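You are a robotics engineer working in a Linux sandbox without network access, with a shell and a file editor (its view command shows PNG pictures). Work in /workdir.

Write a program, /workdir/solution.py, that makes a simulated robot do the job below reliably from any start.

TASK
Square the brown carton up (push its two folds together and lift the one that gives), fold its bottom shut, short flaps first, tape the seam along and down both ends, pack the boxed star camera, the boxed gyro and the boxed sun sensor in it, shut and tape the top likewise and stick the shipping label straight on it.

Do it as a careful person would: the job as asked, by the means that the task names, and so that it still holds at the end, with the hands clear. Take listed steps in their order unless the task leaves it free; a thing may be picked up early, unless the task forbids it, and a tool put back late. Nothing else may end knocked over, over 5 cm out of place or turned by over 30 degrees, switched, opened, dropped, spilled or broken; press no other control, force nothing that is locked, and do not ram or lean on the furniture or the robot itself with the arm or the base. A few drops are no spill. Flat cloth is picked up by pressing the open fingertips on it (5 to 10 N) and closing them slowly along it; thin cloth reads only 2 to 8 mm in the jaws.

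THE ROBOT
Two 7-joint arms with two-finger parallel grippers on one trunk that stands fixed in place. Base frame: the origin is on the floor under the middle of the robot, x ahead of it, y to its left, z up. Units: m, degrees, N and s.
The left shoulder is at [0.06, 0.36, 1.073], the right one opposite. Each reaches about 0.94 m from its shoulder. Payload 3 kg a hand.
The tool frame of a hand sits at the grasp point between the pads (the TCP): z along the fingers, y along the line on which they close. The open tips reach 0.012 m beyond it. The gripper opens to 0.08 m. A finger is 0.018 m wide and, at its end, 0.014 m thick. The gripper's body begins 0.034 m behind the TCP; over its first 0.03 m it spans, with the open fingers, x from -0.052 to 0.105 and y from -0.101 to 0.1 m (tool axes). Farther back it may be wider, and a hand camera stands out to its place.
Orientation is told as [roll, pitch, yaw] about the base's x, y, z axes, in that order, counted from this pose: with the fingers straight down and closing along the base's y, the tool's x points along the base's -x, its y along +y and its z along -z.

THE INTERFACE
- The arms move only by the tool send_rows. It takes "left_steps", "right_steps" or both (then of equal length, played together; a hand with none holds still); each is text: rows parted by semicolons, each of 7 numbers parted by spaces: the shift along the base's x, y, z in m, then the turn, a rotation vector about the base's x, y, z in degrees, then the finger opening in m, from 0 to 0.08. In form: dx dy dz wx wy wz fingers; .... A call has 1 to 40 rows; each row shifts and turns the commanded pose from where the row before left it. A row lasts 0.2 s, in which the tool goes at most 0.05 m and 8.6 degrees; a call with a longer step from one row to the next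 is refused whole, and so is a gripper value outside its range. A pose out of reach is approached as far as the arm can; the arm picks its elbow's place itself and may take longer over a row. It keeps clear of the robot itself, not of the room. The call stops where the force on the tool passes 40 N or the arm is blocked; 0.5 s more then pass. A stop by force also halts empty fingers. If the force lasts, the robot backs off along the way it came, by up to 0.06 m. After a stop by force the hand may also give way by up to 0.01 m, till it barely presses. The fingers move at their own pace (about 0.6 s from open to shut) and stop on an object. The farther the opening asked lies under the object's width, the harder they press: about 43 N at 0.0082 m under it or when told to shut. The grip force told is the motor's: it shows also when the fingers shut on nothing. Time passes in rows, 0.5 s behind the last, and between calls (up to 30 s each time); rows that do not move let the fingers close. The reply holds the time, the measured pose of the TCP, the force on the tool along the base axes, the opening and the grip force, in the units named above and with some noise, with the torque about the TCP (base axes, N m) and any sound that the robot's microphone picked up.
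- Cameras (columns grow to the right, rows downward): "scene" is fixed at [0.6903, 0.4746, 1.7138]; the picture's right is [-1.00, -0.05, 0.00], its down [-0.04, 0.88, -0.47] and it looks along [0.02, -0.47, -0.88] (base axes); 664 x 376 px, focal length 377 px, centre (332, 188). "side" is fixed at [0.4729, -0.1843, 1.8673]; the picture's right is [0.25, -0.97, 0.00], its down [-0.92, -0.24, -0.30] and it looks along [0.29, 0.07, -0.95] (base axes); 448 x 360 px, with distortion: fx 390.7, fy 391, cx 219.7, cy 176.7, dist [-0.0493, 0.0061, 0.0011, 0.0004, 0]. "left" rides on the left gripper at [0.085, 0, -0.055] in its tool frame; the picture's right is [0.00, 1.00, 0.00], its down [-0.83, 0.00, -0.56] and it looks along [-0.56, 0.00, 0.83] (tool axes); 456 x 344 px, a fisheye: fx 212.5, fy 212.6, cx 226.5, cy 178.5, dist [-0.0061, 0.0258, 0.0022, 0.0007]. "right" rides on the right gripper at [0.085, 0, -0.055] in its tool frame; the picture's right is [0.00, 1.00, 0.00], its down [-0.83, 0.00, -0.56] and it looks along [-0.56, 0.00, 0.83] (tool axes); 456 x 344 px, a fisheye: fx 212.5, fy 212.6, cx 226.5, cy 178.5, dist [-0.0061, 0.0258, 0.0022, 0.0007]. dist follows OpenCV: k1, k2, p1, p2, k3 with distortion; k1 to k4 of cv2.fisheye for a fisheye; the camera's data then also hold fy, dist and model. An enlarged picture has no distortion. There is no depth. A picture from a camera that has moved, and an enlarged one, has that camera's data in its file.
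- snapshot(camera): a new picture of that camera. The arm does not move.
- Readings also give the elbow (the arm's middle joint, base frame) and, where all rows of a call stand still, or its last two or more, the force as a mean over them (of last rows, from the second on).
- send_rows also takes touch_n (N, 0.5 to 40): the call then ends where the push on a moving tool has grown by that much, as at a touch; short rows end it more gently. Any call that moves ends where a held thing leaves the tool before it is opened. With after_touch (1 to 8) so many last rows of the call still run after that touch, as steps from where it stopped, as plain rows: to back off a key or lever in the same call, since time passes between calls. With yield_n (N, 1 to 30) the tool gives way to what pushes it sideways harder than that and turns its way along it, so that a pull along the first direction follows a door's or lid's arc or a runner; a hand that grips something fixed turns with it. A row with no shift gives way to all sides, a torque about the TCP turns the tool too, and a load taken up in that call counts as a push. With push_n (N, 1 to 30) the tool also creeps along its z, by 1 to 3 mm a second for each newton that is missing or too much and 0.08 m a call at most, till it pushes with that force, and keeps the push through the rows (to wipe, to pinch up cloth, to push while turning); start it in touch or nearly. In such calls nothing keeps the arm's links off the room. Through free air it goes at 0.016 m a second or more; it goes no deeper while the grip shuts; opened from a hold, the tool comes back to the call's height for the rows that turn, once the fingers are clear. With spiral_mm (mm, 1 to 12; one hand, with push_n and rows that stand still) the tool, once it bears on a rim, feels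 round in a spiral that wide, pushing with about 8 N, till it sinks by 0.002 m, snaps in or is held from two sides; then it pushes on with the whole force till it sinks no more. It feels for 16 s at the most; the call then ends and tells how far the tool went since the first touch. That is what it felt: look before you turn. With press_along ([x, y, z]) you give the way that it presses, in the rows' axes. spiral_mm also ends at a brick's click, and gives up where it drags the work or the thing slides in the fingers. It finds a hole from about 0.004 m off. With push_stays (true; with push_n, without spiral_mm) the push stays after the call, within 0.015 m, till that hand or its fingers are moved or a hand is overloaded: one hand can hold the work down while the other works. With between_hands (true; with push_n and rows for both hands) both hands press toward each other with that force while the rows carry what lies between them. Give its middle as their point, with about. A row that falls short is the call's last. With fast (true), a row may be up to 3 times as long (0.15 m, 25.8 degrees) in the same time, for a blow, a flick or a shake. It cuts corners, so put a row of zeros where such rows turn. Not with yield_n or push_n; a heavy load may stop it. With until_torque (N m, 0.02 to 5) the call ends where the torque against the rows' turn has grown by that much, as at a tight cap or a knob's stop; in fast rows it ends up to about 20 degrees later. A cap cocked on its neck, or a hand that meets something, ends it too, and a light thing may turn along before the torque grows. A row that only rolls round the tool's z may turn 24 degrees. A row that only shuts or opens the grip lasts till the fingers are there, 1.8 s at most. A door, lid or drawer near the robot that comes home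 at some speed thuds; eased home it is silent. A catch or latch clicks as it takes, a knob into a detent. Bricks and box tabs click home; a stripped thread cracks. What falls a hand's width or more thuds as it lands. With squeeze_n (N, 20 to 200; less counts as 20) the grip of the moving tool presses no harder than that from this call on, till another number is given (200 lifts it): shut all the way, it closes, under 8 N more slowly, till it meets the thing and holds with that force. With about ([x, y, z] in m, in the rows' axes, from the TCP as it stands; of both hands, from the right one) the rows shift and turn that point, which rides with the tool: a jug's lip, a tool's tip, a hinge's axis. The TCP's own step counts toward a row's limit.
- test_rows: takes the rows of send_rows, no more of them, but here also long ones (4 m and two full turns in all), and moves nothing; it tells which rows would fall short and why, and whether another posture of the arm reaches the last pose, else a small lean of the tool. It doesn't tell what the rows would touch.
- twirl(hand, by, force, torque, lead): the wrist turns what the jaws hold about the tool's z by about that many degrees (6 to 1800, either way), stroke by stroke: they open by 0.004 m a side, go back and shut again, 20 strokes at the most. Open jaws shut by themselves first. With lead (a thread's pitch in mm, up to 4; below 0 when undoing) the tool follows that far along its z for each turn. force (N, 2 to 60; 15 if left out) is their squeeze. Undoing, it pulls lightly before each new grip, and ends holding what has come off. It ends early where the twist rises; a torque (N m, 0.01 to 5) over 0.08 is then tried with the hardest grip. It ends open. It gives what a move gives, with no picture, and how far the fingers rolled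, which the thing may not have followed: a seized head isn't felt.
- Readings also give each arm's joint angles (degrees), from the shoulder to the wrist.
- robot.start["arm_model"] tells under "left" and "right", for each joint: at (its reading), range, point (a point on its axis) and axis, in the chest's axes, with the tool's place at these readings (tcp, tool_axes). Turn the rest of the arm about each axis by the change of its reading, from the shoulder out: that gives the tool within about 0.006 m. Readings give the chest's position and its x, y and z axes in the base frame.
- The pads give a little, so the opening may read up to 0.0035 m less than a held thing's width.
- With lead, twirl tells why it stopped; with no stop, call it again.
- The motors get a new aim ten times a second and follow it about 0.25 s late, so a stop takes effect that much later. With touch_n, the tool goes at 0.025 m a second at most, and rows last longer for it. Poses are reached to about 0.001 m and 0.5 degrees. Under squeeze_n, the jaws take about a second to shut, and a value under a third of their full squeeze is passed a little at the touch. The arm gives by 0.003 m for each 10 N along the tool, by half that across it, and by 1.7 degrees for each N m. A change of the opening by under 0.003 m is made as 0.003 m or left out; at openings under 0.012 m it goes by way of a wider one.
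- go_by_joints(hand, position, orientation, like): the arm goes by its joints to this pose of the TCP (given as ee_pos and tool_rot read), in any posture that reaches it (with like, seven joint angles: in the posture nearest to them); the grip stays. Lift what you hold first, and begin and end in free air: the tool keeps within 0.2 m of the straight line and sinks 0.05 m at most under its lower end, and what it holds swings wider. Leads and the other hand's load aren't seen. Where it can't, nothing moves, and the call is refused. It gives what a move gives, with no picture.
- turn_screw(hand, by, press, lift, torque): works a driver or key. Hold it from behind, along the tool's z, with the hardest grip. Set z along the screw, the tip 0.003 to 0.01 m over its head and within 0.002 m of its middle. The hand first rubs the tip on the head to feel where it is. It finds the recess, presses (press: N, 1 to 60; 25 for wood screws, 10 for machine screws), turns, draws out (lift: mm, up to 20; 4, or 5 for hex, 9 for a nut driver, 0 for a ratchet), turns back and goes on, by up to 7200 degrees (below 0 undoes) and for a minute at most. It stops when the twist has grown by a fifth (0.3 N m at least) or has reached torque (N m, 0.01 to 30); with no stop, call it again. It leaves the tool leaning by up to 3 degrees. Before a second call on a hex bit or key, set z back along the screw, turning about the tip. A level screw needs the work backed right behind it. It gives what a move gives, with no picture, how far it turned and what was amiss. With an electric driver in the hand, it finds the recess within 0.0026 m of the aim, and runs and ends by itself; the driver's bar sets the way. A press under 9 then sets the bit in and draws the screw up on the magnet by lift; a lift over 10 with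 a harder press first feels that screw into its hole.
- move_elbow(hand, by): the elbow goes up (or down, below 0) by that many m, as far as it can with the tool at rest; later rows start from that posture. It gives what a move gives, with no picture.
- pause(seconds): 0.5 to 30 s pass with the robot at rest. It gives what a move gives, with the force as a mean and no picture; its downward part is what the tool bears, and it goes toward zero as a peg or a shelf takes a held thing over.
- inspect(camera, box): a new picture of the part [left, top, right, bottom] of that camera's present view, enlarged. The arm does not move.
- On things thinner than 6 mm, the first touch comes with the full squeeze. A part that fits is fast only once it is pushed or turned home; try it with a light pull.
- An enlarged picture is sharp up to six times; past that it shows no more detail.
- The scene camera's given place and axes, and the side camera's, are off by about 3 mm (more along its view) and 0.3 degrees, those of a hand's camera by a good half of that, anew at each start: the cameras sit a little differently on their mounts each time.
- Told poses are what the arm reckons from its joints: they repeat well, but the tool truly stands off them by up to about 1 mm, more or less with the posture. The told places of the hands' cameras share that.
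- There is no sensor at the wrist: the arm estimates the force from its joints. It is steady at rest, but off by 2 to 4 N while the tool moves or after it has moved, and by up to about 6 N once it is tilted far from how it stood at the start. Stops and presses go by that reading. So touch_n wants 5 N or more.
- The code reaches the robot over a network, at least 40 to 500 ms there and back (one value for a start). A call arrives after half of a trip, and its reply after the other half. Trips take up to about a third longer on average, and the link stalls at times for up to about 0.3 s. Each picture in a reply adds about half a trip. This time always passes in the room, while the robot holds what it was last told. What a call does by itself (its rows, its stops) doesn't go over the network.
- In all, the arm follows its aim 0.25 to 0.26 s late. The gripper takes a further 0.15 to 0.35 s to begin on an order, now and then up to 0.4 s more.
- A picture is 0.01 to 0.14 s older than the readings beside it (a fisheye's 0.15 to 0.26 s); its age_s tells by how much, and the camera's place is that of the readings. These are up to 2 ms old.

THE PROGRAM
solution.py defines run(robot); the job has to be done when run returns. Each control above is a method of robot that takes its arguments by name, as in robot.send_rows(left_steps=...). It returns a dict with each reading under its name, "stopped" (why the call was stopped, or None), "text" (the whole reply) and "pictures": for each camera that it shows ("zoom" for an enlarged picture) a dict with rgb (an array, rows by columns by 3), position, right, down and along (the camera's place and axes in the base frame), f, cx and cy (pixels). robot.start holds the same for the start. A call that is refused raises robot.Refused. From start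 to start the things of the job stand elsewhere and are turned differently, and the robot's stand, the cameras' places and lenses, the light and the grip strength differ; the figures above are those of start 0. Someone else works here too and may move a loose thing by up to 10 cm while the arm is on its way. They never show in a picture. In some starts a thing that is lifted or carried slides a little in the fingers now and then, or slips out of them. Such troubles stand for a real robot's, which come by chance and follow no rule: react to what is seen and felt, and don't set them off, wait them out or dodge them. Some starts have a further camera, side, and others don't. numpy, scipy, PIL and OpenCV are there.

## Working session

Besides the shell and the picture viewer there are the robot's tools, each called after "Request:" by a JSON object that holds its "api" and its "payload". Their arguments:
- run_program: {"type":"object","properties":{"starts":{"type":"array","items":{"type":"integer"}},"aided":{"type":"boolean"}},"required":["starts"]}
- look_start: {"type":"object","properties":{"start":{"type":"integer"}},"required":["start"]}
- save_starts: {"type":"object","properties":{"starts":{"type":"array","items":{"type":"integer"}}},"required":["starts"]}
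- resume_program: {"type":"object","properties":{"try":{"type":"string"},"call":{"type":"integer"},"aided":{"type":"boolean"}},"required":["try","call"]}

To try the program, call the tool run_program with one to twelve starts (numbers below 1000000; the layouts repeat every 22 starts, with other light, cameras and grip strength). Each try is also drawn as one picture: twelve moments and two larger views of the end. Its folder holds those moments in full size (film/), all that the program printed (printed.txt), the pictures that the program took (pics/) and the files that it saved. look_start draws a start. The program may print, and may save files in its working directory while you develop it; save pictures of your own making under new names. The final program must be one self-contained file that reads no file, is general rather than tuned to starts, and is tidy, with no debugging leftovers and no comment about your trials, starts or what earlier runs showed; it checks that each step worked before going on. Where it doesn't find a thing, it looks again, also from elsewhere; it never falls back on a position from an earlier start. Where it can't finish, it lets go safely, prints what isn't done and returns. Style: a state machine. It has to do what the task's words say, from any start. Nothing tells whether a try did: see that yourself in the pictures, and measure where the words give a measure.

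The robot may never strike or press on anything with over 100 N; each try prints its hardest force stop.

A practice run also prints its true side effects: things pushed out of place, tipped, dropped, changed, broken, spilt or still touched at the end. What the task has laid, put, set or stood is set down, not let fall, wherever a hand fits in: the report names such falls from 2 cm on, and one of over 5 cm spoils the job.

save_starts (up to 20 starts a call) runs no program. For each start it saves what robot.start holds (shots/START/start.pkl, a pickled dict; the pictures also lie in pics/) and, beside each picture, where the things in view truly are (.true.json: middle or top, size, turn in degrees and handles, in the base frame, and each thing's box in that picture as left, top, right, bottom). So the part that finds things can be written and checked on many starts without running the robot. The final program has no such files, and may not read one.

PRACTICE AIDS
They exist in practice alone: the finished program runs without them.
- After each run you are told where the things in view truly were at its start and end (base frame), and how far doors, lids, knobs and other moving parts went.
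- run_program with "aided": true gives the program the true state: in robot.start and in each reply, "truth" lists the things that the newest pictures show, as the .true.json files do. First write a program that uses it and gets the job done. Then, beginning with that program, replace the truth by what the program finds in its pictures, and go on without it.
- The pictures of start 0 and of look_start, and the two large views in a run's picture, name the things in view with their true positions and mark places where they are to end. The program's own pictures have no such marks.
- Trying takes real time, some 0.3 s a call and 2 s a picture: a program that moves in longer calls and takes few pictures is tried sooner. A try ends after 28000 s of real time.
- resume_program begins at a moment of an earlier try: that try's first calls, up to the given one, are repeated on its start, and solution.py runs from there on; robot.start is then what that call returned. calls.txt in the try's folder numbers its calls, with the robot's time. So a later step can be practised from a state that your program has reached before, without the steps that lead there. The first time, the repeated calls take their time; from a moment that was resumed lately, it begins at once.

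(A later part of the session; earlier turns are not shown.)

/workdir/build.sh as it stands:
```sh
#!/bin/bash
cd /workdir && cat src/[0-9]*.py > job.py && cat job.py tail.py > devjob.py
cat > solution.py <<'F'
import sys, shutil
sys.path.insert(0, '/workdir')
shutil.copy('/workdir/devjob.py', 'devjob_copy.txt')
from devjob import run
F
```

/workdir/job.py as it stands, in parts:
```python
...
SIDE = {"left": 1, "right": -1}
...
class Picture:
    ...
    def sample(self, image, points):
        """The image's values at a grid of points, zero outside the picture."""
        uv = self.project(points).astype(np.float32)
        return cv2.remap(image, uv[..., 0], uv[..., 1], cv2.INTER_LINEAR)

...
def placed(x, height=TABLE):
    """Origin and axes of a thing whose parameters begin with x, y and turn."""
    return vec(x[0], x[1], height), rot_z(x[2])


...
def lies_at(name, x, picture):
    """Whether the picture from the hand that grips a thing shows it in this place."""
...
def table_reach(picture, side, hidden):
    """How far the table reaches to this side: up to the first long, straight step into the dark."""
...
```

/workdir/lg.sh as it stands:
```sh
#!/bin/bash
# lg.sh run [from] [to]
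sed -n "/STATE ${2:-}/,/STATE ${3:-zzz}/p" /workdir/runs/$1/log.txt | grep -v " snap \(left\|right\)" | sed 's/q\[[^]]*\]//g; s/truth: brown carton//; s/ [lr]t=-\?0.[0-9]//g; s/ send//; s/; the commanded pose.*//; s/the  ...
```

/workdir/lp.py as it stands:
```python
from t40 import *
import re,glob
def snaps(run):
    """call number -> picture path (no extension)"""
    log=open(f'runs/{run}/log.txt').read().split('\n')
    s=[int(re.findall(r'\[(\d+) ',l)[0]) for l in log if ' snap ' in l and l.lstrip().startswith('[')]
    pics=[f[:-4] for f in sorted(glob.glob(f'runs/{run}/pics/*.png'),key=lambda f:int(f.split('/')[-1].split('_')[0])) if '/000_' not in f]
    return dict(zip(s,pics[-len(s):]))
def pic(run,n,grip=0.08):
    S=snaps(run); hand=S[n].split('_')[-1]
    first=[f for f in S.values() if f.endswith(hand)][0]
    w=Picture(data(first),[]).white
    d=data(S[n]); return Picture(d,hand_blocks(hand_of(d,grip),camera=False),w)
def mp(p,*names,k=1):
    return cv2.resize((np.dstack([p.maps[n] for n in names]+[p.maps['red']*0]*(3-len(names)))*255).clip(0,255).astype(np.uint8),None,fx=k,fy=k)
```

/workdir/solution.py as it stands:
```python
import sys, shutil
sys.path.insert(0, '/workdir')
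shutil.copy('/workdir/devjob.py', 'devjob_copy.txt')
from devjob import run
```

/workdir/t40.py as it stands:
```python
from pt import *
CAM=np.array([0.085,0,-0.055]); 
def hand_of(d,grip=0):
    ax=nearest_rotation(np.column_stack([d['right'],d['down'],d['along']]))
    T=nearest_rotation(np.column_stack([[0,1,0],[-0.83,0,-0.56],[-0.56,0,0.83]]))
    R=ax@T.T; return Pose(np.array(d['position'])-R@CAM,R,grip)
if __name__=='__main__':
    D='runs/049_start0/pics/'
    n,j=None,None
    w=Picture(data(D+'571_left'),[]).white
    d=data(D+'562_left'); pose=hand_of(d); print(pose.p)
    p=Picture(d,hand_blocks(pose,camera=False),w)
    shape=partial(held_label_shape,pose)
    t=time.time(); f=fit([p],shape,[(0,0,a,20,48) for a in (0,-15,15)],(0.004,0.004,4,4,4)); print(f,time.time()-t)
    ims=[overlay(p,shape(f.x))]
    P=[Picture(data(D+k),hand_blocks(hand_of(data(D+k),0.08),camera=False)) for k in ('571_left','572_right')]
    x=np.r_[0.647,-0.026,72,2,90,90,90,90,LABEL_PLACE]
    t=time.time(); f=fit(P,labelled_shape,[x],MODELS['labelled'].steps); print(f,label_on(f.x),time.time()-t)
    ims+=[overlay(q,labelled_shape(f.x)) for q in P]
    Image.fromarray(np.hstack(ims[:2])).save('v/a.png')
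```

```bash
cd /workdir && ./build.sh; cat > t58.py <<'E'
from lp import *
import warnings
warnings.simplefilter('ignore')
for r in sorted(glob.glob('runs/05[13]*')+glob.glob('runs/042*')+glob.glob('runs/048*')):
    out=[]
    try: S=snaps(r[5:])
    except Exception as e: continue
    for h,side in SIDE.items():
        ns=[n for n in S if S[n].endswith(h)]
        if not ns: continue
        p=pic(r[5:],ns[0]); out.append(round(table_reach(p,side,[]),3))
    print(r[5:].ljust(12),out)
# gun
for r in sorted(glob.glob('runs/053*')):
    log=open(r+'/log.txt').read().split('\n'); x=None; out=[]
    for l in log:
        m=re.match(r'\s*find tape gun: \[([^\]]*)\]',l)
        if m: x=np.array(list(map(float,m.group(1).split())))
        m=re.match(r'\s*\[(\d+) \d+s\] take:\d+ snap right',l)
        if m and 'gun' in last:
            p=pic(r[5:],int(m.group(1)),0.022)
            origin, M = placed(x)
            v=p.sample(p.maps["red"], origin + np.array([[M @ (along, across, 0.045) for across in np.linspace(-0.022, -0.012, 9)] for along in (-0.05, -0.016)])).mean(1)
            out.append((int(m.group(1)),bool(lies_at('tape gun',x,p)),v.round(2).tolist()))
        if l.strip().startswith('find'): last=l
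    print(r[5:],out)
E
python3 t58.py
```

```text
042_start0   []
042_start1   []
042_start10  []
042_start2   []
042_start3   []
042_start4   []
042_start5   []
042_start6   []
042_start7   []
042_start8   []
042_start9   []
048_start0   [np.float64(0.528), np.float64(0.656)]
048_start17  [np.float64(0.436), np.float64(0.748)]
048_start2   [np.float64(0.628), np.float64(0.552)]
048_start4   [np.float64(0.584), np.float64(0.6)]
051_start14  [np.float64(0.532), np.float64(0.648)]
051_start17  [np.float64(0.436), np.float64(0.748)]
051_start2   [np.float64(0.628), np.float64(0.552)]
051_start4   [np.float64(0.584), np.float64(0.604)]
053_start11  [np.float64(0.628), np.float64(0.552)]
053_start19  [np.float64(0.532), np.float64(0.652)]
053_start20  [np.float64(0.636), np.float64(0.552)]
053_start21  [np.float64(0.628), np.float64(0.552)]
053_start3   [np.float64(0.632), np.float64(0.552)]
053_start5   [np.float64(0.532), np.float64(0.656)]
053_start6   [np.float64(0.632), np.float64(0.552)]
053_start7   [np.float64(0.628), np.float64(0.556)]
053_start11 [(37, True, [1.0, 0.0]), (105, True, [1.0, 0.0]), (283, True, [1.0, 0.0])]
053_start19 [(51, True, [1.0, 0.009999999776482582])]
053_start20 [(28, True, [1.0, 0.0])]
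053_start21 [(23, True, [1.0, 0.0])]
053_start3 [(23, True, [1.0, 0.0]), (91, True, [1.0, 0.0]), (294, True, [1.0, 0.0]), (323, True, [1.0, 0.0])]
053_start5 [(37, True, [1.0, 0.0])]
053_start6 [(28, True, [1.0, 0.0]), (96, True, [1.0, 0.0]), (115, True, [1.0, 0.0]), (134, True, [1.0, 0.0]), (153, True, [0.9599999785423279, 0.0]), (184, True, [1.0, 0.0]), (216, True, [1.0, 0.0]), (260, True, [1.0, 0.0]), (305, True, [1.0, 0.0])]
053_start7 [(23, True, [1.0, 0.0])]
```

Request:
{"api": "run_program", "payload": {"starts": [5,6,7,19,20,21,8,9], "aided": true}}

```text
start 5: the program ran to its end; ended at 755 s after 391 calls; force stops 0; side effects: none; picture: runs/054_start5/film.png
truly, at the start (base frame, m): brown carton middle [0.719, -0.014, 0.742], turned -106.0 degrees; boxed star camera middle [0.713, -0.509, 0.761], turned -102.0 degrees; brown carton inside top [0.676, -0.002, 0.818], turned -106.0 degrees; boxed gyro middle [0.67, 0.225, 0.76], turned 157.0 degrees; boxed sun sensor middle [0.782, 0.215, 0.756], turned -156.0 degrees; shipping label middle [0.711, 0.378, 0.815], turned -78.0 degrees; brown carton back wall middle [0.678, -0.158, 0.751], turned to 178.0 degrees (shut 90.0, open 0.0); brown carton back bottom flap middle [0.592, -0.134, 0.751], turned to 0.0 degrees (shut 90.0, open 0.0); brown carton right bottom flap middle [0.586, -0.169, 0.744], turned to -0.0 degrees (shut 90.0, open 0.0); brown carton back top flap middle [0.763, -0.183, 0.751], turned to 0.0 degrees (shut 90.0, open 0.0); red tape gun middle [0.719, -0.36, 0.769], turned 6.0 degrees; brown carton front bottom flap middle [0.633, 0.01, 0.742], turned to 0.0 degrees (shut 90.0, open 0.0); label feeder middle [0.736, 0.383, 0.777], turned -78.0 degrees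; brown carton left wall middle [0.729, 0.02, 0.748], turned to 2.0 degrees (shut 90.0, open 0.0); brown carton left bottom flap middle [0.647, 0.043, 0.748], turned to 0.0 degrees (shut 90.0, open 0.0); brown carton front top flap middle [0.804, -0.039, 0.742], turned to 0.0 degrees (shut 90.0, open 0.0)
truly, at the end (base frame, m): brown carton middle [0.626, -0.122, 0.792], turned 162.0 degrees; boxed star camera middle [0.652, -0.027, 0.804], turned -107.0 degrees; brown carton inside top [0.649, -0.049, 0.748], turned 162.0 degrees; boxed gyro middle [0.657, -0.012, 0.763], turned -107.0 degrees; boxed sun sensor middle [0.637, -0.078, 0.761], turned -17.0 degrees; shipping label middle [0.627, -0.072, 0.845], turned -108.0 degrees; label feeder middle [0.736, 0.383, 0.777], turned -78.0 degrees; red tape gun middle [0.718, -0.36, 0.769], turned 7.0 degrees; brown carton front top flap middle [0.637, -0.085, 0.843], turned to 90.3 degrees (shut 90.0, open 0.0)
truly, parts that move: brown carton back wall turns from 90 (shut) to 0 (open) degrees: 178 at the start, 45.6 to 178 on the way, 92.6 at the end; brown carton back bottom flap turns from 90 (shut) to 0 (open) degrees: 0 at the start, 0 to 90.3 on the way, 90 at the end; brown carton right bottom flap turns from 90 (shut) to 0 (open) degrees: -0 at the start, -0 to 152.8 on the way, 89.8 at the end; brown carton back top flap turns from 90 (shut) to 0 (open) degrees: 0 at the start, -63.5 to 90.4 on the way, 90.2 at the end; brown carton front bottom flap turns from 90 (shut) to 0 (open) degrees: 0 at the start, -2.7 to 90.3 on the way, 90 at the end; brown carton left wall turns from 90 (shut) to 0 (open) degrees: 2 at the start, 2 to 134.4 on the way, 87.4 at the end; brown carton left bottom flap turns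 from 90 (shut) to 0 (open) degrees: 0 at the start, 0 to 160.3 on the way, 90.3 at the end; brown carton front top flap turns from 90 (shut) to 0 (open) degrees: 0 at the start, -62.8 to 90.4 on the way, 90.3 at the end
last state finish t=755
pack: stopped in row 4 (right hand): the held thing left the tool; the commanded pose is now the measured one
LABEL [ 0.6482 -0.0478 71.875   4.2812 90.     90.     90.     90.     -0.0309  0.0103 -0.1875] truth: brown carton inside [0.649, -0.049, 0.748] y162.0 tNone shipping label [0.627, -0.072, 0.845] y-108.0 t0

start 6: the program ran to its end; ended at 318 s after 187 calls; force stops 0; side effects: none; picture: runs/054_start6/film.png
truly, at the start (base frame, m): brown carton middle [0.737, 0.115, 0.742], turned -90.0 degrees; boxed star camera middle [0.68, -0.398, 0.761], turned 142.0 degrees; brown carton inside top [0.692, 0.115, 0.818], turned -90.0 degrees; boxed gyro middle [0.656, 0.356, 0.76], turned -163.0 degrees; boxed sun sensor middle [0.916, 0.161, 0.756], turned 80.0 degrees; shipping label middle [0.792, 0.43, 0.815], turned -90.0 degrees; label feeder middle [0.818, 0.43, 0.777], turned -90.0 degrees; brown carton right bottom flap middle [0.652, -0.07, 0.744], turned to -0.0 degrees (shut 90.0, open 0.0); brown carton left bottom flap middle [0.652, 0.15, 0.748], turned to 0.0 degrees (shut 90.0, open 0.0); brown carton back bottom flap middle [0.648, -0.035, 0.751], turned to 0.0 degrees (shut 90.0, open 0.0); red tape gun middle [0.751, -0.248, 0.769], turned 5.0 degrees; brown carton right wall middle [0.737, -0.07, 0.744], turned to 2.0 degrees (shut 90.0, open 0.0); brown carton back wall middle [0.737, -0.035, 0.751], turned to 178.0 degrees (shut 90.0, open 0.0); brown carton left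 wall middle [0.737, 0.15, 0.748], turned to 2.0 degrees (shut 90.0, open 0.0); brown carton front bottom flap middle [0.648, 0.115, 0.742], turned to 0.0 degrees (shut 90.0, open 0.0); brown carton back top flap middle [0.826, -0.035, 0.751], turned to 0.0 degrees (shut 90.0, open 0.0)
truly, at the end (base frame, m): brown carton middle [0.615, -0.082, 0.866], turned -21.0 degrees; boxed star camera middle [0.68, -0.398, 0.761], turned 142.0 degrees; brown carton inside top [0.642, -0.011, 0.911], turned -21.0 degrees; boxed gyro middle [0.656, 0.356, 0.76], turned -163.0 degrees; boxed sun sensor middle [0.937, 0.105, 0.756], turned 81.0 degrees; shipping label middle [0.792, 0.43, 0.815], turned -90.0 degrees; brown carton front bottom flap middle [0.626, -0.054, 0.94], turned to 53.3 degrees (shut 90.0, open 0.0); label feeder middle [0.818, 0.43, 0.777], turned -90.0 degrees; brown carton back bottom flap middle [0.665, 0.03, 0.94], turned to 53.3 degrees (shut 90.0, open 0.0); brown carton back wall middle [0.676, 0.059, 0.866], turned to 92.6 degrees (shut 90.0, open 0.0); brown carton left bottom flap middle [0.576, 0.013, 0.914], turned to 89.3 degrees (shut 90.0, open 0.0)
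truly, parts that move: brown carton right bottom flap turns from 90 (shut) to 0 (open) degrees: -0 at the start, -0 to 161.6 on the way, 94.3 at the end; brown carton left bottom flap turns from 90 (shut) to 0 (open) degrees: 0 at the start, 0 to 151.7 on the way, 89.3 at the end; brown carton back bottom flap turns from 90 (shut) to 0 (open) degrees: 0 at the start, 0 to 90.3 on the way, 53.3 at the end; brown carton right wall turns from 90 (shut) to 0 (open) degrees: 2 at the start, 2 to 133.7 on the way, 87.4 at the end; brown carton back wall turns from 90 (shut) to 0 (open) degrees: 178 at the start, 46.3 to 178 on the way, 92.6 at the end; brown carton left wall turns from 90 (shut) to 0 (open) degrees: 2 at the start, 2 to 133.7 on the way, 87.4 at the end; brown carton front bottom flap turns from 90 (shut) to 0 (open) degrees: 0 at the start, -1.3 to 90.3 on the way, 53.3 at the end; brown carton back top flap turns from 90 (shut) to 0 (open) degrees: 0 at the start, 0 to 0.9 on the way, 0.9 at the end
last state tape t=318
make_room: the fingers have met something on their way to the sun sensor
tape: stopped in row 4 (right hand): the held thing left the tool; the commanded pose is now the measured one
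tape: a pose is out of reach
tape: a pose is out of reach
tape: a pose is out of reach
tape: a pose is out of reach
tape: a pose is out of reach
tape: a pose is out of reach
tape: a pose is out of reach
Not done: bottom, gyro, sun sensor, star camera, top, label

start 7: the program ran to its end; ended at 734 s after 354 calls; force stops 0; side effects: none; picture: runs/054_start7/film.png
truly, at the start (base frame, m): boxed star camera middle [0.712, -0.475, 0.761], turned -122.0 degrees; brown carton inside top [0.67, 0.09, 0.818], turned -110.0 degrees; boxed gyro middle [0.719, 0.429, 0.76], turned -85.0 degrees; boxed sun sensor middle [0.717, 0.262, 0.756], turned 105.0 degrees; shipping label middle [0.846, 0.463, 0.815], turned -110.0 degrees; brown carton right bottom flap middle [0.569, -0.07, 0.744], turned to -0.0 degrees (shut 90.0, open 0.0); brown carton back bottom flap middle [0.577, -0.036, 0.751], turned to 0.0 degrees (shut 90.0, open 0.0); brown carton back wall middle [0.661, -0.066, 0.751], turned to 178.0 degrees (shut 90.0, open 0.0); brown carton back top flap middle [0.744, -0.096, 0.751], turned to 0.0 degrees (shut 90.0, open 0.0); brown carton front bottom flap middle [0.629, 0.105, 0.742], turned to 0.0 degrees (shut 90.0, open 0.0); red tape gun middle [0.8, -0.242, 0.769], turned 27.0 degrees; brown carton left bottom flap middle [0.644, 0.137, 0.748], turned to 0.0 degrees (shut 90.0, open 0.0); brown carton left wall middle [0.724, 0.108, 0.748], turned to 2.0 degrees (shut 90.0, open 0.0); brown carton front top flap middle [0.796, 0.045, 0.742], turned to 0.0 degrees (shut 90.0, open 0.0); brown carton left top flap middle [0.804, 0.079, 0.748], turned to 0.0 degrees (shut 90.0, open 0.0)
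truly, at the end (base frame, m): brown carton middle [0.626, -0.102, 0.792], turned 161.0 degrees; boxed star camera middle [0.653, -0.009, 0.804], turned -108.0 degrees; brown carton inside top [0.651, -0.029, 0.748], turned 161.0 degrees; boxed gyro middle [0.659, 0.008, 0.763], turned -109.0 degrees; boxed sun sensor middle [0.636, -0.056, 0.761], turned 160.0 degrees; shipping label middle [0.631, -0.05, 0.845], turned -110.0 degrees; brown carton front top flap middle [0.638, -0.066, 0.843], turned to 90.3 degrees (shut 90.0, open 0.0)
truly, parts that move: brown carton right bottom flap turns from 90 (shut) to 0 (open) degrees: -0 at the start, -0 to 156.4 on the way, 89.8 at the end; brown carton back bottom flap turns from 90 (shut) to 0 (open) degrees: 0 at the start, 0 to 90.3 on the way, 90 at the end; brown carton back wall turns from 90 (shut) to 0 (open) degrees: 178 at the start, 46.7 to 178 on the way, 92.5 at the end; brown carton back top flap turns from 90 (shut) to 0 (open) degrees: 0 at the start, -63.7 to 90.4 on the way, 90.2 at the end; brown carton front bottom flap turns from 90 (shut) to 0 (open) degrees: 0 at the start, -1.7 to 90.4 on the way, 90 at the end; brown carton left bottom flap turns from 90 (shut) to 0 (open) degrees: 0 at the start, 0 to 156.4 on the way, 89.7 at the end; brown carton left wall turns from 90 (shut) to 0 (open) degrees: 2 at the start, 2 to 133.3 on the way, 87.5 at the end; brown carton front top flap turns from 90 (shut) to 0 (open) degrees: 0 at the start, -63.2 to 90.3 on the way, 90.3 at the end
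last state finish t=734
LABEL [ 0.6501 -0.0231 70.5     4.4688 90.     90.     90.     89.4375 -0.0291  0.0083 -0.375 ] truth: brown carton inside [0.651, -0.029, 0.748] y161.0 tNone shipping label [0.631, -0.05, 0.845] y-110.0 t0

start 19: the program ran to its end; ended at 963 s after 435 calls; force stops 0; side effects: none; picture: runs/054_start19/film.png
truly, at the start (base frame, m): boxed star camera middle [0.909, -0.531, 0.761], turned -16.0 degrees; brown carton inside top [0.671, 0.002, 0.818], turned -101.0 degrees; boxed gyro middle [0.71, 0.211, 0.76], turned 39.0 degrees; boxed sun sensor middle [0.863, 0.158, 0.756], turned 69.0 degrees; shipping label middle [0.832, 0.331, 0.815], turned -122.0 degrees; brown carton right bottom flap middle [0.595, -0.171, 0.744], turned to -0.0 degrees (shut 90.0, open 0.0); brown carton back bottom flap middle [0.598, -0.136, 0.751], turned to 0.0 degrees (shut 90.0, open 0.0); brown carton right wall middle [0.678, -0.188, 0.744], turned to 2.0 degrees (shut 90.0, open 0.0); brown carton back wall middle [0.685, -0.154, 0.751], turned to 178.0 degrees (shut 90.0, open 0.0); red tape gun middle [0.743, -0.358, 0.769], turned -4.0 degrees; brown carton back top flap middle [0.772, -0.171, 0.751], turned to 0.0 degrees (shut 90.0, open 0.0); brown carton front bottom flap middle [0.627, 0.011, 0.742], turned to 0.0 degrees (shut 90.0, open 0.0); brown carton left bottom flap middle [0.638, 0.045, 0.748], turned to 0.0 degrees (shut 90.0, open 0.0); brown carton left wall middle [0.722, 0.028, 0.748], turned to 2.0 degrees (shut 90.0, open 0.0)
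truly, at the end (base frame, m): brown carton middle [0.628, -0.103, 0.792], turned 160.0 degrees; boxed star camera middle [0.655, -0.01, 0.804], turned -110.0 degrees; brown carton inside top [0.654, -0.031, 0.748], turned 160.0 degrees; boxed gyro middle [0.66, 0.007, 0.763], turned 70.0 degrees; boxed sun sensor middle [0.639, -0.057, 0.761], turned 162.0 degrees; shipping label middle [0.633, -0.047, 0.845], turned -112.0 degrees; red tape gun middle [0.743, -0.358, 0.769], turned -3.0 degrees; brown carton front top flap middle [0.641, -0.067, 0.843], turned to 90.3 degrees (shut 90.0, open 0.0)
truly, parts that move: brown carton right bottom flap turns from 90 (shut) to 0 (open) degrees: -0 at the start, -0 to 161.2 on the way, 89.7 at the end; brown carton back bottom flap turns from 90 (shut) to 0 (open) degrees: 0 at the start, 0 to 90.4 on the way, 90 at the end; brown carton right wall turns from 90 (shut) to 0 (open) degrees: 2 at the start, 2 to 134.5 on the way, 87.4 at the end; brown carton back wall turns from 90 (shut) to 0 (open) degrees: 178 at the start, 45.5 to 178 on the way, 92.6 at the end; brown carton back top flap turns from 90 (shut) to 0 (open) degrees: 0 at the start, -63.4 to 90.4 on the way, 90.2 at the end; brown carton front bottom flap turns from 90 (shut) to 0 (open) degrees: 0 at the start, -1 to 90.3 on the way, 90 at the end; brown carton left bottom flap turns from 90 (shut) to 0 (open) degrees: 0 at the start, 0 to 154.6 on the way, 89.7 at the end; brown carton left wall turns from 90 (shut) to 0 (open) degrees: 2 at the start, 2 to 134.5 on the way, 87.4 at the end
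last state finish t=962
LABEL [ 0.6495 -0.0237 69.      6.3438 90.     90.     90.1875 90.1875 -0.0252  0.0086 -0.4688] truth: brown carton inside [0.654, -0.031, 0.748] y160.0 tNone shipping label [0.633, -0.047, 0.845] y-112.0 t0

start 20: the program ran to its end; ended at 761 s after 362 calls; force stops 0; side effects: none; picture: runs/054_start20/film.png
truly, at the start (base frame, m): brown carton middle [0.716, 0.093, 0.742], turned -111.0 degrees; boxed star camera middle [0.797, -0.469, 0.761], turned 158.0 degrees; brown carton inside top [0.674, 0.109, 0.818], turned -111.0 degrees; boxed gyro middle [0.934, 0.234, 0.76], turned 169.0 degrees; boxed sun sensor middle [0.782, 0.29, 0.756], turned -126.0 degrees; shipping label middle [0.668, 0.449, 0.815], turned -81.0 degrees; red tape gun middle [0.771, -0.213, 0.769], turned 12.0 degrees; brown carton back top flap middle [0.744, -0.079, 0.751], turned to 0.0 degrees (shut 90.0, open 0.0); brown carton back wall middle [0.662, -0.046, 0.751], turned to 178.0 degrees (shut 90.0, open 0.0); brown carton right bottom flap middle [0.57, -0.048, 0.744], turned to -0.0 degrees (shut 90.0, open 0.0); brown carton back bottom flap middle [0.579, -0.014, 0.751], turned to 0.0 degrees (shut 90.0, open 0.0); brown carton left bottom flap middle [0.649, 0.157, 0.748], turned to 0.0 degrees (shut 90.0, open 0.0); brown carton front bottom flap middle [0.633, 0.125, 0.742], turned to 0.0 degrees (shut 90.0, open 0.0); brown carton left wall middle [0.729, 0.126, 0.748], turned to 2.0 degrees (shut 90.0, open 0.0); brown carton front top flap middle [0.799, 0.061, 0.742], turned to 0.0 degrees (shut 90.0, open 0.0); label feeder middle [0.693, 0.454, 0.777], turned -81.0 degrees
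truly, at the end (base frame, m): brown carton middle [0.627, -0.062, 0.792], turned 161.0 degrees; boxed star camera middle [0.655, 0.033, 0.804], turned 71.0 degrees; brown carton inside top [0.651, 0.01, 0.748], turned 161.0 degrees; boxed gyro middle [0.662, 0.046, 0.763], turned -109.0 degrees; boxed sun sensor middle [0.639, -0.018, 0.761], turned 162.0 degrees; shipping label middle [0.629, -0.012, 0.845], turned -111.0 degrees; label feeder middle [0.693, 0.454, 0.777], turned -81.0 degrees
truly, parts that move: brown carton back top flap turns from 90 (shut) to 0 (open) degrees: 0 at the start, -63.4 to 90.4 on the way, 90.2 at the end; brown carton back wall turns from 90 (shut) to 0 (open) degrees: 178 at the start, 45.3 to 178 on the way, 92.6 at the end; brown carton right bottom flap turns from 90 (shut) to 0 (open) degrees: -0 at the start, -0 to 155.4 on the way, 89.8 at the end; brown carton back bottom flap turns from 90 (shut) to 0 (open) degrees: 0 at the start, 0 to 90.3 on the way, 90 at the end; brown carton left bottom flap turns from 90 (shut) to 0 (open) degrees: 0 at the start, 0 to 156.5 on the way, 89.7 at the end; brown carton front bottom flap turns from 90 (shut) to 0 (open) degrees: 0 at the start, -2.8 to 90.4 on the way, 90 at the end; brown carton left wall turns from 90 (shut) to 0 (open) degrees: 2 at the start, 2 to 134.7 on the way, 87.4 at the end; brown carton front top flap turns from 90 (shut) to 0 (open) degrees: 0 at the start, -62.8 to 90.3 on the way, 90.3 at the end
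last state finish t=761
LABEL [ 0.649   0.0141 71.25    5.2812 90.     90.     90.     90.     -0.0328  0.01   -3.75  ] truth: brown carton inside [0.651, 0.01, 0.748] y161.0 tNone shipping label [0.629, -0.012, 0.845] y-111.0 t0

start 21: the program ran to its end; ended at 376 s after 233 calls; force stops 0; side effects: none; picture: runs/054_start21/film.png
truly, at the start (base frame, m): boxed star camera middle [0.773, -0.475, 0.761], turned -121.0 degrees; brown carton inside top [0.648, 0.082, 0.818], turned -103.0 degrees; boxed gyro middle [0.749, 0.282, 0.76], turned 125.0 degrees; boxed sun sensor middle [0.912, 0.249, 0.756], turned -151.0 degrees; shipping label middle [0.709, 0.427, 0.815], turned -106.0 degrees; label feeder middle [0.734, 0.42, 0.777], turned -106.0 degrees; brown carton left bottom flap middle [0.616, 0.125, 0.748], turned to 0.0 degrees (shut 90.0, open 0.0); brown carton front bottom flap middle [0.605, 0.092, 0.742], turned to 0.0 degrees (shut 90.0, open 0.0); brown carton left wall middle [0.699, 0.106, 0.748], turned to 2.0 degrees (shut 90.0, open 0.0); brown carton back bottom flap middle [0.571, -0.054, 0.751], turned to 0.0 degrees (shut 90.0, open 0.0); brown carton right wall middle [0.65, -0.109, 0.744], turned to 2.0 degrees (shut 90.0, open 0.0); brown carton back wall middle [0.658, -0.074, 0.751], turned to 178.0 degrees (shut 90.0, open 0.0); brown carton left top flap middle [0.782, 0.087, 0.748], turned to 0.0 degrees (shut 90.0, open 0.0); brown carton front top flap middle [0.778, 0.052, 0.742], turned to 0.0 degrees (shut 90.0, open 0.0); brown carton back top flap middle [0.745, -0.094, 0.751], turned to 0.0 degrees (shut 90.0, open 0.0)
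truly, at the end (base frame, m): brown carton middle [0.614, -0.082, 0.866], turned -22.0 degrees; boxed star camera middle [0.773, -0.475, 0.761], turned -121.0 degrees; brown carton inside top [0.642, -0.01, 0.911], turned -22.0 degrees; boxed gyro middle [0.749, 0.282, 0.76], turned 125.0 degrees; boxed sun sensor middle [0.58, 0.443, 0.756], turned -135.0 degrees; shipping label middle [0.709, 0.427, 0.815], turned -106.0 degrees; label feeder middle [0.734, 0.42, 0.777], turned -106.0 degrees; brown carton front bottom flap middle [0.625, -0.053, 0.94], turned to 53.1 degrees (shut 90.0, open 0.0); brown carton back bottom flap middle [0.666, 0.03, 0.94], turned to 53.0 degrees (shut 90.0, open 0.0); brown carton left bottom flap middle [0.576, 0.015, 0.91], turned to 94.3 degrees (shut 90.0, open 0.0); brown carton back wall middle [0.677, 0.058, 0.866], turned to 92.6 degrees (shut 90.0, open 0.0)
truly, parts that move: brown carton left bottom flap turns from 90 (shut) to 0 (open) degrees: 0 at the start, 0 to 161.2 on the way, 94.3 at the end; brown carton front bottom flap turns from 90 (shut) to 0 (open) degrees: 0 at the start, -2.1 to 90.3 on the way, 53.1 at the end; brown carton left wall turns from 90 (shut) to 0 (open) degrees: 2 at the start, 2 to 133.2 on the way, 87.4 at the end; brown carton back bottom flap turns from 90 (shut) to 0 (open) degrees: 0 at the start, 0 to 90.3 on the way, 53 at the end; brown carton right wall turns from 90 (shut) to 0 (open) degrees: 2 at the start, 2 to 133.2 on the way, 87.4 at the end; brown carton back wall turns from 90 (shut) to 0 (open) degrees: 178 at the start, 46.8 to 178 on the way, 92.6 at the end; brown carton left top flap turns from 90 (shut) to 0 (open) degrees: 0 at the start, 0 to 0 on the way, 0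 at the end; brown carton front top flap turns from 90 (shut) to 0 (open) degrees: 0 at the start, 0 to 1.2 on the way, 1.2 at the end
last state recover t=376
tape: stopped (right hand): the held thing left the tool; the commanded pose is now the measured one
recover: cannot find the tape gun
recover: cannot find the tape gun
recover: cannot find the tape gun
recover: cannot find the tape gun
recover: cannot find the tape gun
recover: cannot find the tape gun
recover: cannot find the tape gun
recover: cannot find the tape gun
Not done: bottom, gyro, sun sensor, star camera, top, label

start 8: the program ran to its end; ended at 682 s after 351 calls; force stops 0; side effects: none; picture: runs/054_start8/film.png
truly, at the start (base frame, m): boxed star camera middle [0.809, -0.468, 0.761], turned 83.0 degrees; brown carton inside top [0.656, 0.094, 0.818], turned -96.0 degrees; boxed gyro middle [0.648, 0.376, 0.76], turned 156.0 degrees; boxed sun sensor middle [0.815, 0.308, 0.756], turned 49.0 degrees; shipping label middle [0.85, 0.455, 0.815], turned -112.0 degrees; brown carton back bottom flap middle [0.597, -0.05, 0.751], turned to 0.0 degrees (shut 90.0, open 0.0); brown carton right bottom flap middle [0.597, -0.086, 0.744], turned to -0.0 degrees (shut 90.0, open 0.0); brown carton right wall middle [0.682, -0.095, 0.744], turned to 2.0 degrees (shut 90.0, open 0.0); brown carton back wall middle [0.685, -0.059, 0.751], turned to 178.0 degrees (shut 90.0, open 0.0); brown carton left bottom flap middle [0.62, 0.133, 0.748], turned to 0.0 degrees (shut 90.0, open 0.0); brown carton front bottom flap middle [0.612, 0.099, 0.742], turned to 0.0 degrees (shut 90.0, open 0.0); brown carton left wall middle [0.704, 0.125, 0.748], turned to 2.0 degrees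 (shut 90.0, open 0.0); brown carton back top flap middle [0.774, -0.069, 0.751], turned to 0.0 degrees (shut 90.0, open 0.0); red tape gun middle [0.742, -0.25, 0.769], turned 16.0 degrees; brown carton left top flap middle [0.789, 0.116, 0.748], turned to 0.0 degrees (shut 90.0, open 0.0); label feeder middle [0.874, 0.446, 0.777], turned -112.0 degrees
truly, at the end (base frame, m): brown carton middle [0.627, -0.103, 0.792], turned 162.0 degrees; boxed star camera middle [0.652, -0.009, 0.804], turned 71.0 degrees; brown carton inside top [0.651, -0.03, 0.748], turned 162.0 degrees; boxed gyro middle [0.659, 0.007, 0.763], turned -108.0 degrees; boxed sun sensor middle [0.637, -0.056, 0.761], turned -18.0 degrees; shipping label middle [0.633, -0.05, 0.845], turned -110.0 degrees; red tape gun middle [0.742, -0.247, 0.769], turned 17.0 degrees; brown carton front top flap middle [0.639, -0.066, 0.843], turned to 90.3 degrees (shut 90.0, open 0.0)
truly, parts that move: brown carton back bottom flap turns from 90 (shut) to 0 (open) degrees: 0 at the start, 0 to 90.4 on the way, 90 at the end; brown carton right bottom flap turns from 90 (shut) to 0 (open) degrees: -0 at the start, -0 to 159.9 on the way, 89.7 at the end; brown carton right wall turns from 90 (shut) to 0 (open) degrees: 2 at the start, 2 to 133.5 on the way, 87.4 at the end; brown carton back wall turns from 90 (shut) to 0 (open) degrees: 178 at the start, 46.5 to 178 on the way, 92.6 at the end; brown carton left bottom flap turns from 90 (shut) to 0 (open) degrees: 0 at the start, 0 to 153.8 on the way, 89.7 at the end; brown carton front bottom flap turns from 90 (shut) to 0 (open) degrees: 0 at the start, -2.9 to 90.3 on the way, 90 at the end; brown carton left wall turns from 90 (shut) to 0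 (open) degrees: 2 at the start, 2 to 133.5 on the way, 87.4 at the end; brown carton back top flap turns from 90 (shut) to 0 (open) degrees: 0 at the start, -61.7 to 90.4 on the way, 90.2 at the end
last state finish t=682
LABEL [ 0.6493 -0.027  71.25    4.5    90.     90.     90.     90.     -0.0252  0.0089 -2.4375] truth: brown carton inside [0.651, -0.03, 0.748] y162.0 tNone shipping label [0.633, -0.05, 0.845] y-110.0 t0

start 9: the program ran to its end; ended at 970 s after 436 calls; force stops 0; side effects: none; picture: runs/054_start9/film.png
truly, at the start (base frame, m): brown carton middle [0.721, 0.109, 0.742], turned -91.0 degrees; boxed star camera middle [0.763, -0.388, 0.761], turned 18.0 degrees; brown carton inside top [0.676, 0.11, 0.818], turned -91.0 degrees; boxed gyro middle [0.68, 0.309, 0.76], turned 67.0 degrees; boxed sun sensor middle [0.891, 0.26, 0.756], turned -160.0 degrees; shipping label middle [0.816, 0.442, 0.815], turned -85.0 degrees; brown carton back bottom flap middle [0.628, -0.038, 0.751], turned to 0.0 degrees (shut 90.0, open 0.0); red tape gun middle [0.701, -0.213, 0.769], turned 0.0 degrees; brown carton back wall middle [0.717, -0.04, 0.751], turned to 178.0 degrees (shut 90.0, open 0.0); brown carton left bottom flap middle [0.637, 0.147, 0.748], turned to 0.0 degrees (shut 90.0, open 0.0); brown carton left wall middle [0.722, 0.144, 0.748], turned to 2.0 degrees (shut 90.0, open 0.0); brown carton front bottom flap middle [0.632, 0.112, 0.742], turned to 0.0 degrees (shut 90.0, open 0.0); brown carton back top flap middle [0.806, -0.043, 0.751], turned to 0.0 degrees (shut 90.0, open 0.0); label feeder middle [0.842, 0.444, 0.777], turned -85.0 degrees; brown carton left top flap middle [0.807, 0.142,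 0.748], turned to 0.0 degrees (shut 90.0, open 0.0); brown carton front top flap middle [0.81, 0.107, 0.742], turned to 0.0 degrees (shut 90.0, open 0.0)
truly, at the end (base frame, m): brown carton middle [0.627, -0.043, 0.792], turned 161.0 degrees; boxed star camera middle [0.655, 0.051, 0.804], turned 70.0 degrees; brown carton inside top [0.653, 0.03, 0.748], turned 161.0 degrees; boxed gyro middle [0.661, 0.066, 0.763], turned 70.0 degrees; boxed sun sensor middle [0.639, 0.003, 0.761], turned 160.0 degrees; shipping label middle [0.633, 0.006, 0.845], turned -110.0 degrees; red tape gun middle [0.703, -0.213, 0.769], turned 0.0 degrees; label feeder middle [0.842, 0.444, 0.777], turned -85.0 degrees; brown carton right top flap middle [0.581, 0.057, 0.838], turned to 92.1 degrees (shut 90.0, open 0.0)
truly, parts that move: brown carton back bottom flap turns from 90 (shut) to 0 (open) degrees: 0 at the start, 0 to 90.4 on the way, 90 at the end; brown carton back wall turns from 90 (shut) to 0 (open) degrees: 178 at the start, 46.3 to 178 on the way, 92.6 at the end; brown carton left bottom flap turns from 90 (shut) to 0 (open) degrees: 0 at the start, 0 to 156.9 on the way, 89.7 at the end; brown carton left wall turns from 90 (shut) to 0 (open) degrees: 2 at the start, 2 to 133.7 on the way, 87.4 at the end; brown carton front bottom flap turns from 90 (shut) to 0 (open) degrees: 0 at the start, -1.9 to 90.4 on the way, 90 at the end; brown carton back top flap turns from 90 (shut) to 0 (open) degrees: 0 at the start, -62.6 to 90.4 on the way, 90.2 at the end; brown carton left top flap turns from 90 (shut) to 0 (open) degrees: 0 at the start, 0 to 155.7 on the way, 91.2 at the end; brown carton front top flap turns from 90 (shut) to 0 (open) degrees: 0 at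 the start, -62.7 to 90.3 on the way, 90.3 at the end
last state finish t=969
LABEL [ 0.6505  0.0321 70.375   4.5312 90.     90.     90.0625 89.5    -0.0309  0.0078 -1.125 ] truth: brown carton inside [0.653, 0.03, 0.748] y161.0 tNone shipping label [0.633, 0.006, 0.845] y-110.0 t0
```

```bash
cd /workdir; W=250 ./lg.sh 054_start6 tape | head -40 | cut -c1-260; echo ......; W=250 ./lg.sh 054_start21 tape | head -30| cut -c1-260
```

```text
STATE tape call 84 t=169 wall=404
 [85 173s] travel:1279 | R [ 0.7854 -0.477 0.9288] F[ 0 -1 1] g0.0499 
 find tape gun: [ 0.7998 -0.4589 6.9375] fits [(0.96, 0.83)] truth: red tape gun [0.801, -0.456, 0.769] y7.0 t0
 [87 175s] travel:1279 | L [0.5671 0.0164 1.0495] F[1 0 0] g0.0798 
 [88 176s] tape:1700 | L [0.5686 0.0165 0.9745] F[-2 0 1] g0.0798 
 [0.618, -0.087, 0.866] y-19.0 t90 lb=89.2 fb=51.9 bb=51.9 lw=87.4 rb=94.4 bt=0.7 roller [-0.3364 -0.4709 0.0083]
 [89 180s] tape:1701 | L [0.5691 0.017 0.9336] F[-1 0 10] g0.0508 
 [0.616, -0.082, 0.866] y-21.0 t90 lb=89.7 lw=87.4 fb=90.1 bb=90.0 rb=94.4 ft=0.9 bt=0.6 roller [-0.3365 -0.4709 0.0083]
 find tape gun: [ 0.7992 -0.4576 7.0312] fits [(0.97, 0.83)] truth: red tape gun [0.801, -0.456, 0.769] y7.0 t0
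 [91 182s] take:1350 | R [ 0.764 -0.4784 0.8141] F[ 1 -1 1] g0.0499 
 [0.616, -0.082, 0.866] y-21.0 t90 lb=90.0 lw=87.4 fb=90.3 bb=90.3 rb=94.4 ft=0.9 bt=0.6
 [92 184s] take:1351 | R [ 0.7638 -0.4784 0.7694] F[2 1 2] g0.0499 
 [0.616, -0.082, 0.866] y-21.0 t90 lb=90.0 lw=87.4 fb=90.3 bb=90.3 rb=94.4 ft=0.9 bt=0.6
 [93 186s] take:1353 | R [ 0.7644 -0.4791 0.7694] F[0 1 2] g0.0219 
 [0.616, -0.082, 0.866] y-21.0 t90 lb=90.0 lw=87.4 fb=90.3 bb=90.3 rb=94.4 ft=0.9 bt=0.6
 [95 187s] take:1360 | R [ 0.7641 -0.4785 0.7931] F[ 0 0 -6] g0.0219 
 [0.616, -0.082, 0.866] y-21.0 t90 lb=90.0 lw=87.4 fb=90.3 bb=90.3 rb=94.4 ft=0.9 bt=0.6
 [96 190s] travel:1279 | R [ 0.7199 -0.4784 1.0703] F[ 1 2 -4] g0.0219 
 [97 194s] travel:1279 go_b | R [ 0.7199 -0.2498 1.1598] F[ 2 -1 -7] g0.0219 
 [98 196s] travel:1279 | R [ 0.7964 -0.2278 1.1593] F[-1 -3 -1] g0.0 
 TEXT heard: thud / stopped in row 4 (right hand): the held thing left the tool
 [99 199s] tape:1705 | L [0.5677 0.0175 0.9706] F[ 1 0 -2] g0.0782 
 [0.615, -0.082, 0.866] y-21.0 t90 lb=89.3 fb=53.3 bb=53.3 lw=87.4 rb=94.3 ft=1.2 bt=0.9 roller [-0.1493 -0.1002 0.0992]
tape: stopped in row 4 (right hand): the held thing left the tool
STATE recover call 99 t=199 wall=485
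 [100 200s] free_hands:1906 | R [ 0.7965 -0.2278 1.1591] F[-1 -3 -1] g0.0 
 [101 202s] free_hands:1908 | L [0.5677 0.0173 0.9708] F[ 1 0 -2] g0.0782 
 [102 203s] free_hands:1908 | R [ 0.7965 -0.2278 1.1591] F[-2 -3 -1] g0.015 
 [103 205s] free_hands:1908 | L [0.5584 0.0212 1.0132] F[ 0 0 -2] g0.0782 | R [ 0.7896 -0.2472 1.1841] F[ 0 -1 -4] g0.015 
 [104 206s] free_hands:1908 | L [0.5581 0.0211 1.0673] F[ 0 0 -1] g0.0782 | R [ 0.7896 -0.247 1.1843] F[ 1 -1 -3] g0.015 
 [105 208s] look_from:1283 | R [ 0.7197 -0.251 1.1849] F[ 1 -3 -2] g0.015 
 [106 212s] look_from:1283 go_b | R [ 0.5588 -0.2499 1.1394] F[ 1 1 -1] g0.015 
 [107 214s] look_from:1283 | L [0.558 0.2034 1.1365] F[-1 0 -2] g0.0782 | R [ 0.5585 -0.2248 1.1389] F[ 0 -1 0] g0.08 
 find bottom: [ 0.652 -0.0092 68.875 -6.75 89.9375 89.9375 59.5 74.5 ] fits [(0.97, 0.92)] [0.615, -0.082, 0.866] y-21.0 t90 brown carton inside [0.642, -0.011, 0.911] y-21.0 tNone fb=53.3 bb=53.3 lb=89.3 lw=87.4 rb=94.3 ft=1.2 bt=0.9
 [110 218s] look_from:1283 | L [0.6701 0.2692 1.1001] F[-2 0 0] g0.0782 | R [ 0.6706 -0.2199 1.1007] F[-1 -1 1] g0.08 
 find tape gun: [ 0.9763 -0.1974 -206.25 ] fits [(0.37, 0.49), (0.85, 0.8)] truth: 
 find gyro: [ 0.6526 0.3542 17.8125 0.74 ] fits [(0.86, 0.85)] truth: gyro [0.656, 0.356, 0.76] y-163.0 t0
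 find sun sensor: [ 0.9313 0.104 76.875 0.74 ] fits [(0.86, 0.77)] truth: sun sensor [0.937, 0.105, 0.756] y81.0 t0
 find star camera: [ 0.6791 -0.3992 140.625 0.74 ] fits [(0.95, 0.88)] truth: star camera [0.68, -0.398, 0.761] y142.0 t0
STATE tape call 112 t=218 wall=523
......
STATE tape call 81 t=164 wall=357
 [82 167s] travel:1279 | R [ 0.7835 -0.3533 0.928 ] F[1 1 0] g0.05 
 find tape gun: [ 0.7998 -0.3345 0.375 ] fits [(0.97, 0.84)] truth: red tape gun [0.798, -0.336, 0.769] y0.0 t0
 [84 170s] travel:1279 | L [0.5676 0.021 1.0497] F[1 0 2] g0.0796 
 [85 171s] tape:1700 | L [0.5688 0.0209 0.9742] F[0 0 1] g0.0796 
 [0.617, -0.088, 0.866] y-20.0 t90 lb=94.4 bb=52.0 fb=52.0 lw=87.5 rb=89.1 bt=0.2 roller [-0.2243 -0.4395 0.0078]
 [86 176s] tape:1701 | L [0.5693 0.0204 0.9344] F[ 0 0 10] g0.0508 
 [0.614, -0.081, 0.866] y-22.0 t90 lb=94.4 lw=87.4 fb=89.4 bb=89.1 rb=89.7 ft=0.5 bt=0.7 roller [-0.2244 -0.4395 0.0078]
 find tape gun: [ 0.7992 -0.3345 0.375 ] fits [(0.97, 0.84)] truth: red tape gun [0.798, -0.336, 0.769] y0.0 t0
 [88 177s] take:1350 | R [ 0.7621 -0.3513 0.8147] F[ 0 0 -1] g0.05 
 [0.614, -0.082, 0.866] y-22.0 t90 lb=94.4 lw=87.4 fb=90.0 bb=89.7 rb=89.7 ft=0.6 bt=0.6
 [89 180s] take:1351 | R [ 0.7619 -0.3515 0.7702] F[0 1 0] g0.05 
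 [0.614, -0.082, 0.866] y-22.0 t90 lb=94.4 lw=87.4 fb=90.0 bb=89.7 rb=89.7 ft=0.6 bt=0.6
 [90 182s] take:1353 | R [ 0.7615 -0.3515 0.7704] F[-1 1 -1] g0.0218 
 [0.614, -0.082, 0.866] y-22.0 t90 lb=94.4 lw=87.4 fb=90.0 bb=89.7 rb=89.7 ft=0.6 bt=0.6
 [92 183s] take:1360 | R [ 0.7612 -0.3516 0.7943] F[ 1 2 -7] g0.0218 
 [0.614, -0.082, 0.866] y-22.0 t90 lb=94.4 lw=87.4 fb=90.0 bb=89.7 rb=89.7 ft=0.6 bt=0.6
 [93 188s] travel:1279 | R [ 0.7865 -0.2334 1.1596] F[ 1 -2 -6] g0.0218 
 [94 190s] raise_gun:1678 go_b | R [ 0.7852 -0.2201 1.159 ] F[ 1 -1 -8] g0.0218 
 [95 192s] raise_gun:1678 go_b | R [ 0.7861 -0.2321 1.159 ] F[ 0 -1 -2] g0.0 
 TEXT stopped (right hand): the held thing left the tool
 [96 195s] tape:1705 | L [0.5693 0.0197 0.979 ] F[0 0 0] g0.0778 
 [0.614, -0.082, 0.866] y-22.0 t90 lb=94.3 fb=53.1 bb=53.0 lw=87.4 rb=89.8 ft=1.2 bt=0.5 roller [-0.1496 -0.0977 0.0994]
tape: stopped (right hand): the held thing left the tool
STATE recover call 96 t=195 wall=433
 [97 196s] free_hands:1906 | R [ 0.7862 -0.2313 1.1587] F[ 0 -1 -2] g0.0 
 [98 198s] free_hands:1908 | L [0.5693 0.0198 0.9787] F[0 0 0] g0.0778 
 [99 200s] free_hands:1908 | R [ 0.7862 -0.2313 1.1587] F[ 0 -1 -1] g0.015 
 [100 201s] free_hands:1908 | L [0.5597 0.0246 1.0204] F[1 0 0] g0.0778 | R [ 0.7787 -0.2497 1.1836] F[ 1 0 -3] g0.015 
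 [101 203s] free_hands:1908 | L [0.5593 0.0239 1.0754] F[0 0 0] g0.0778 | R [ 0.7787 -0.2497 1.1835] F[ 2 -1 -3] g0.015 
```

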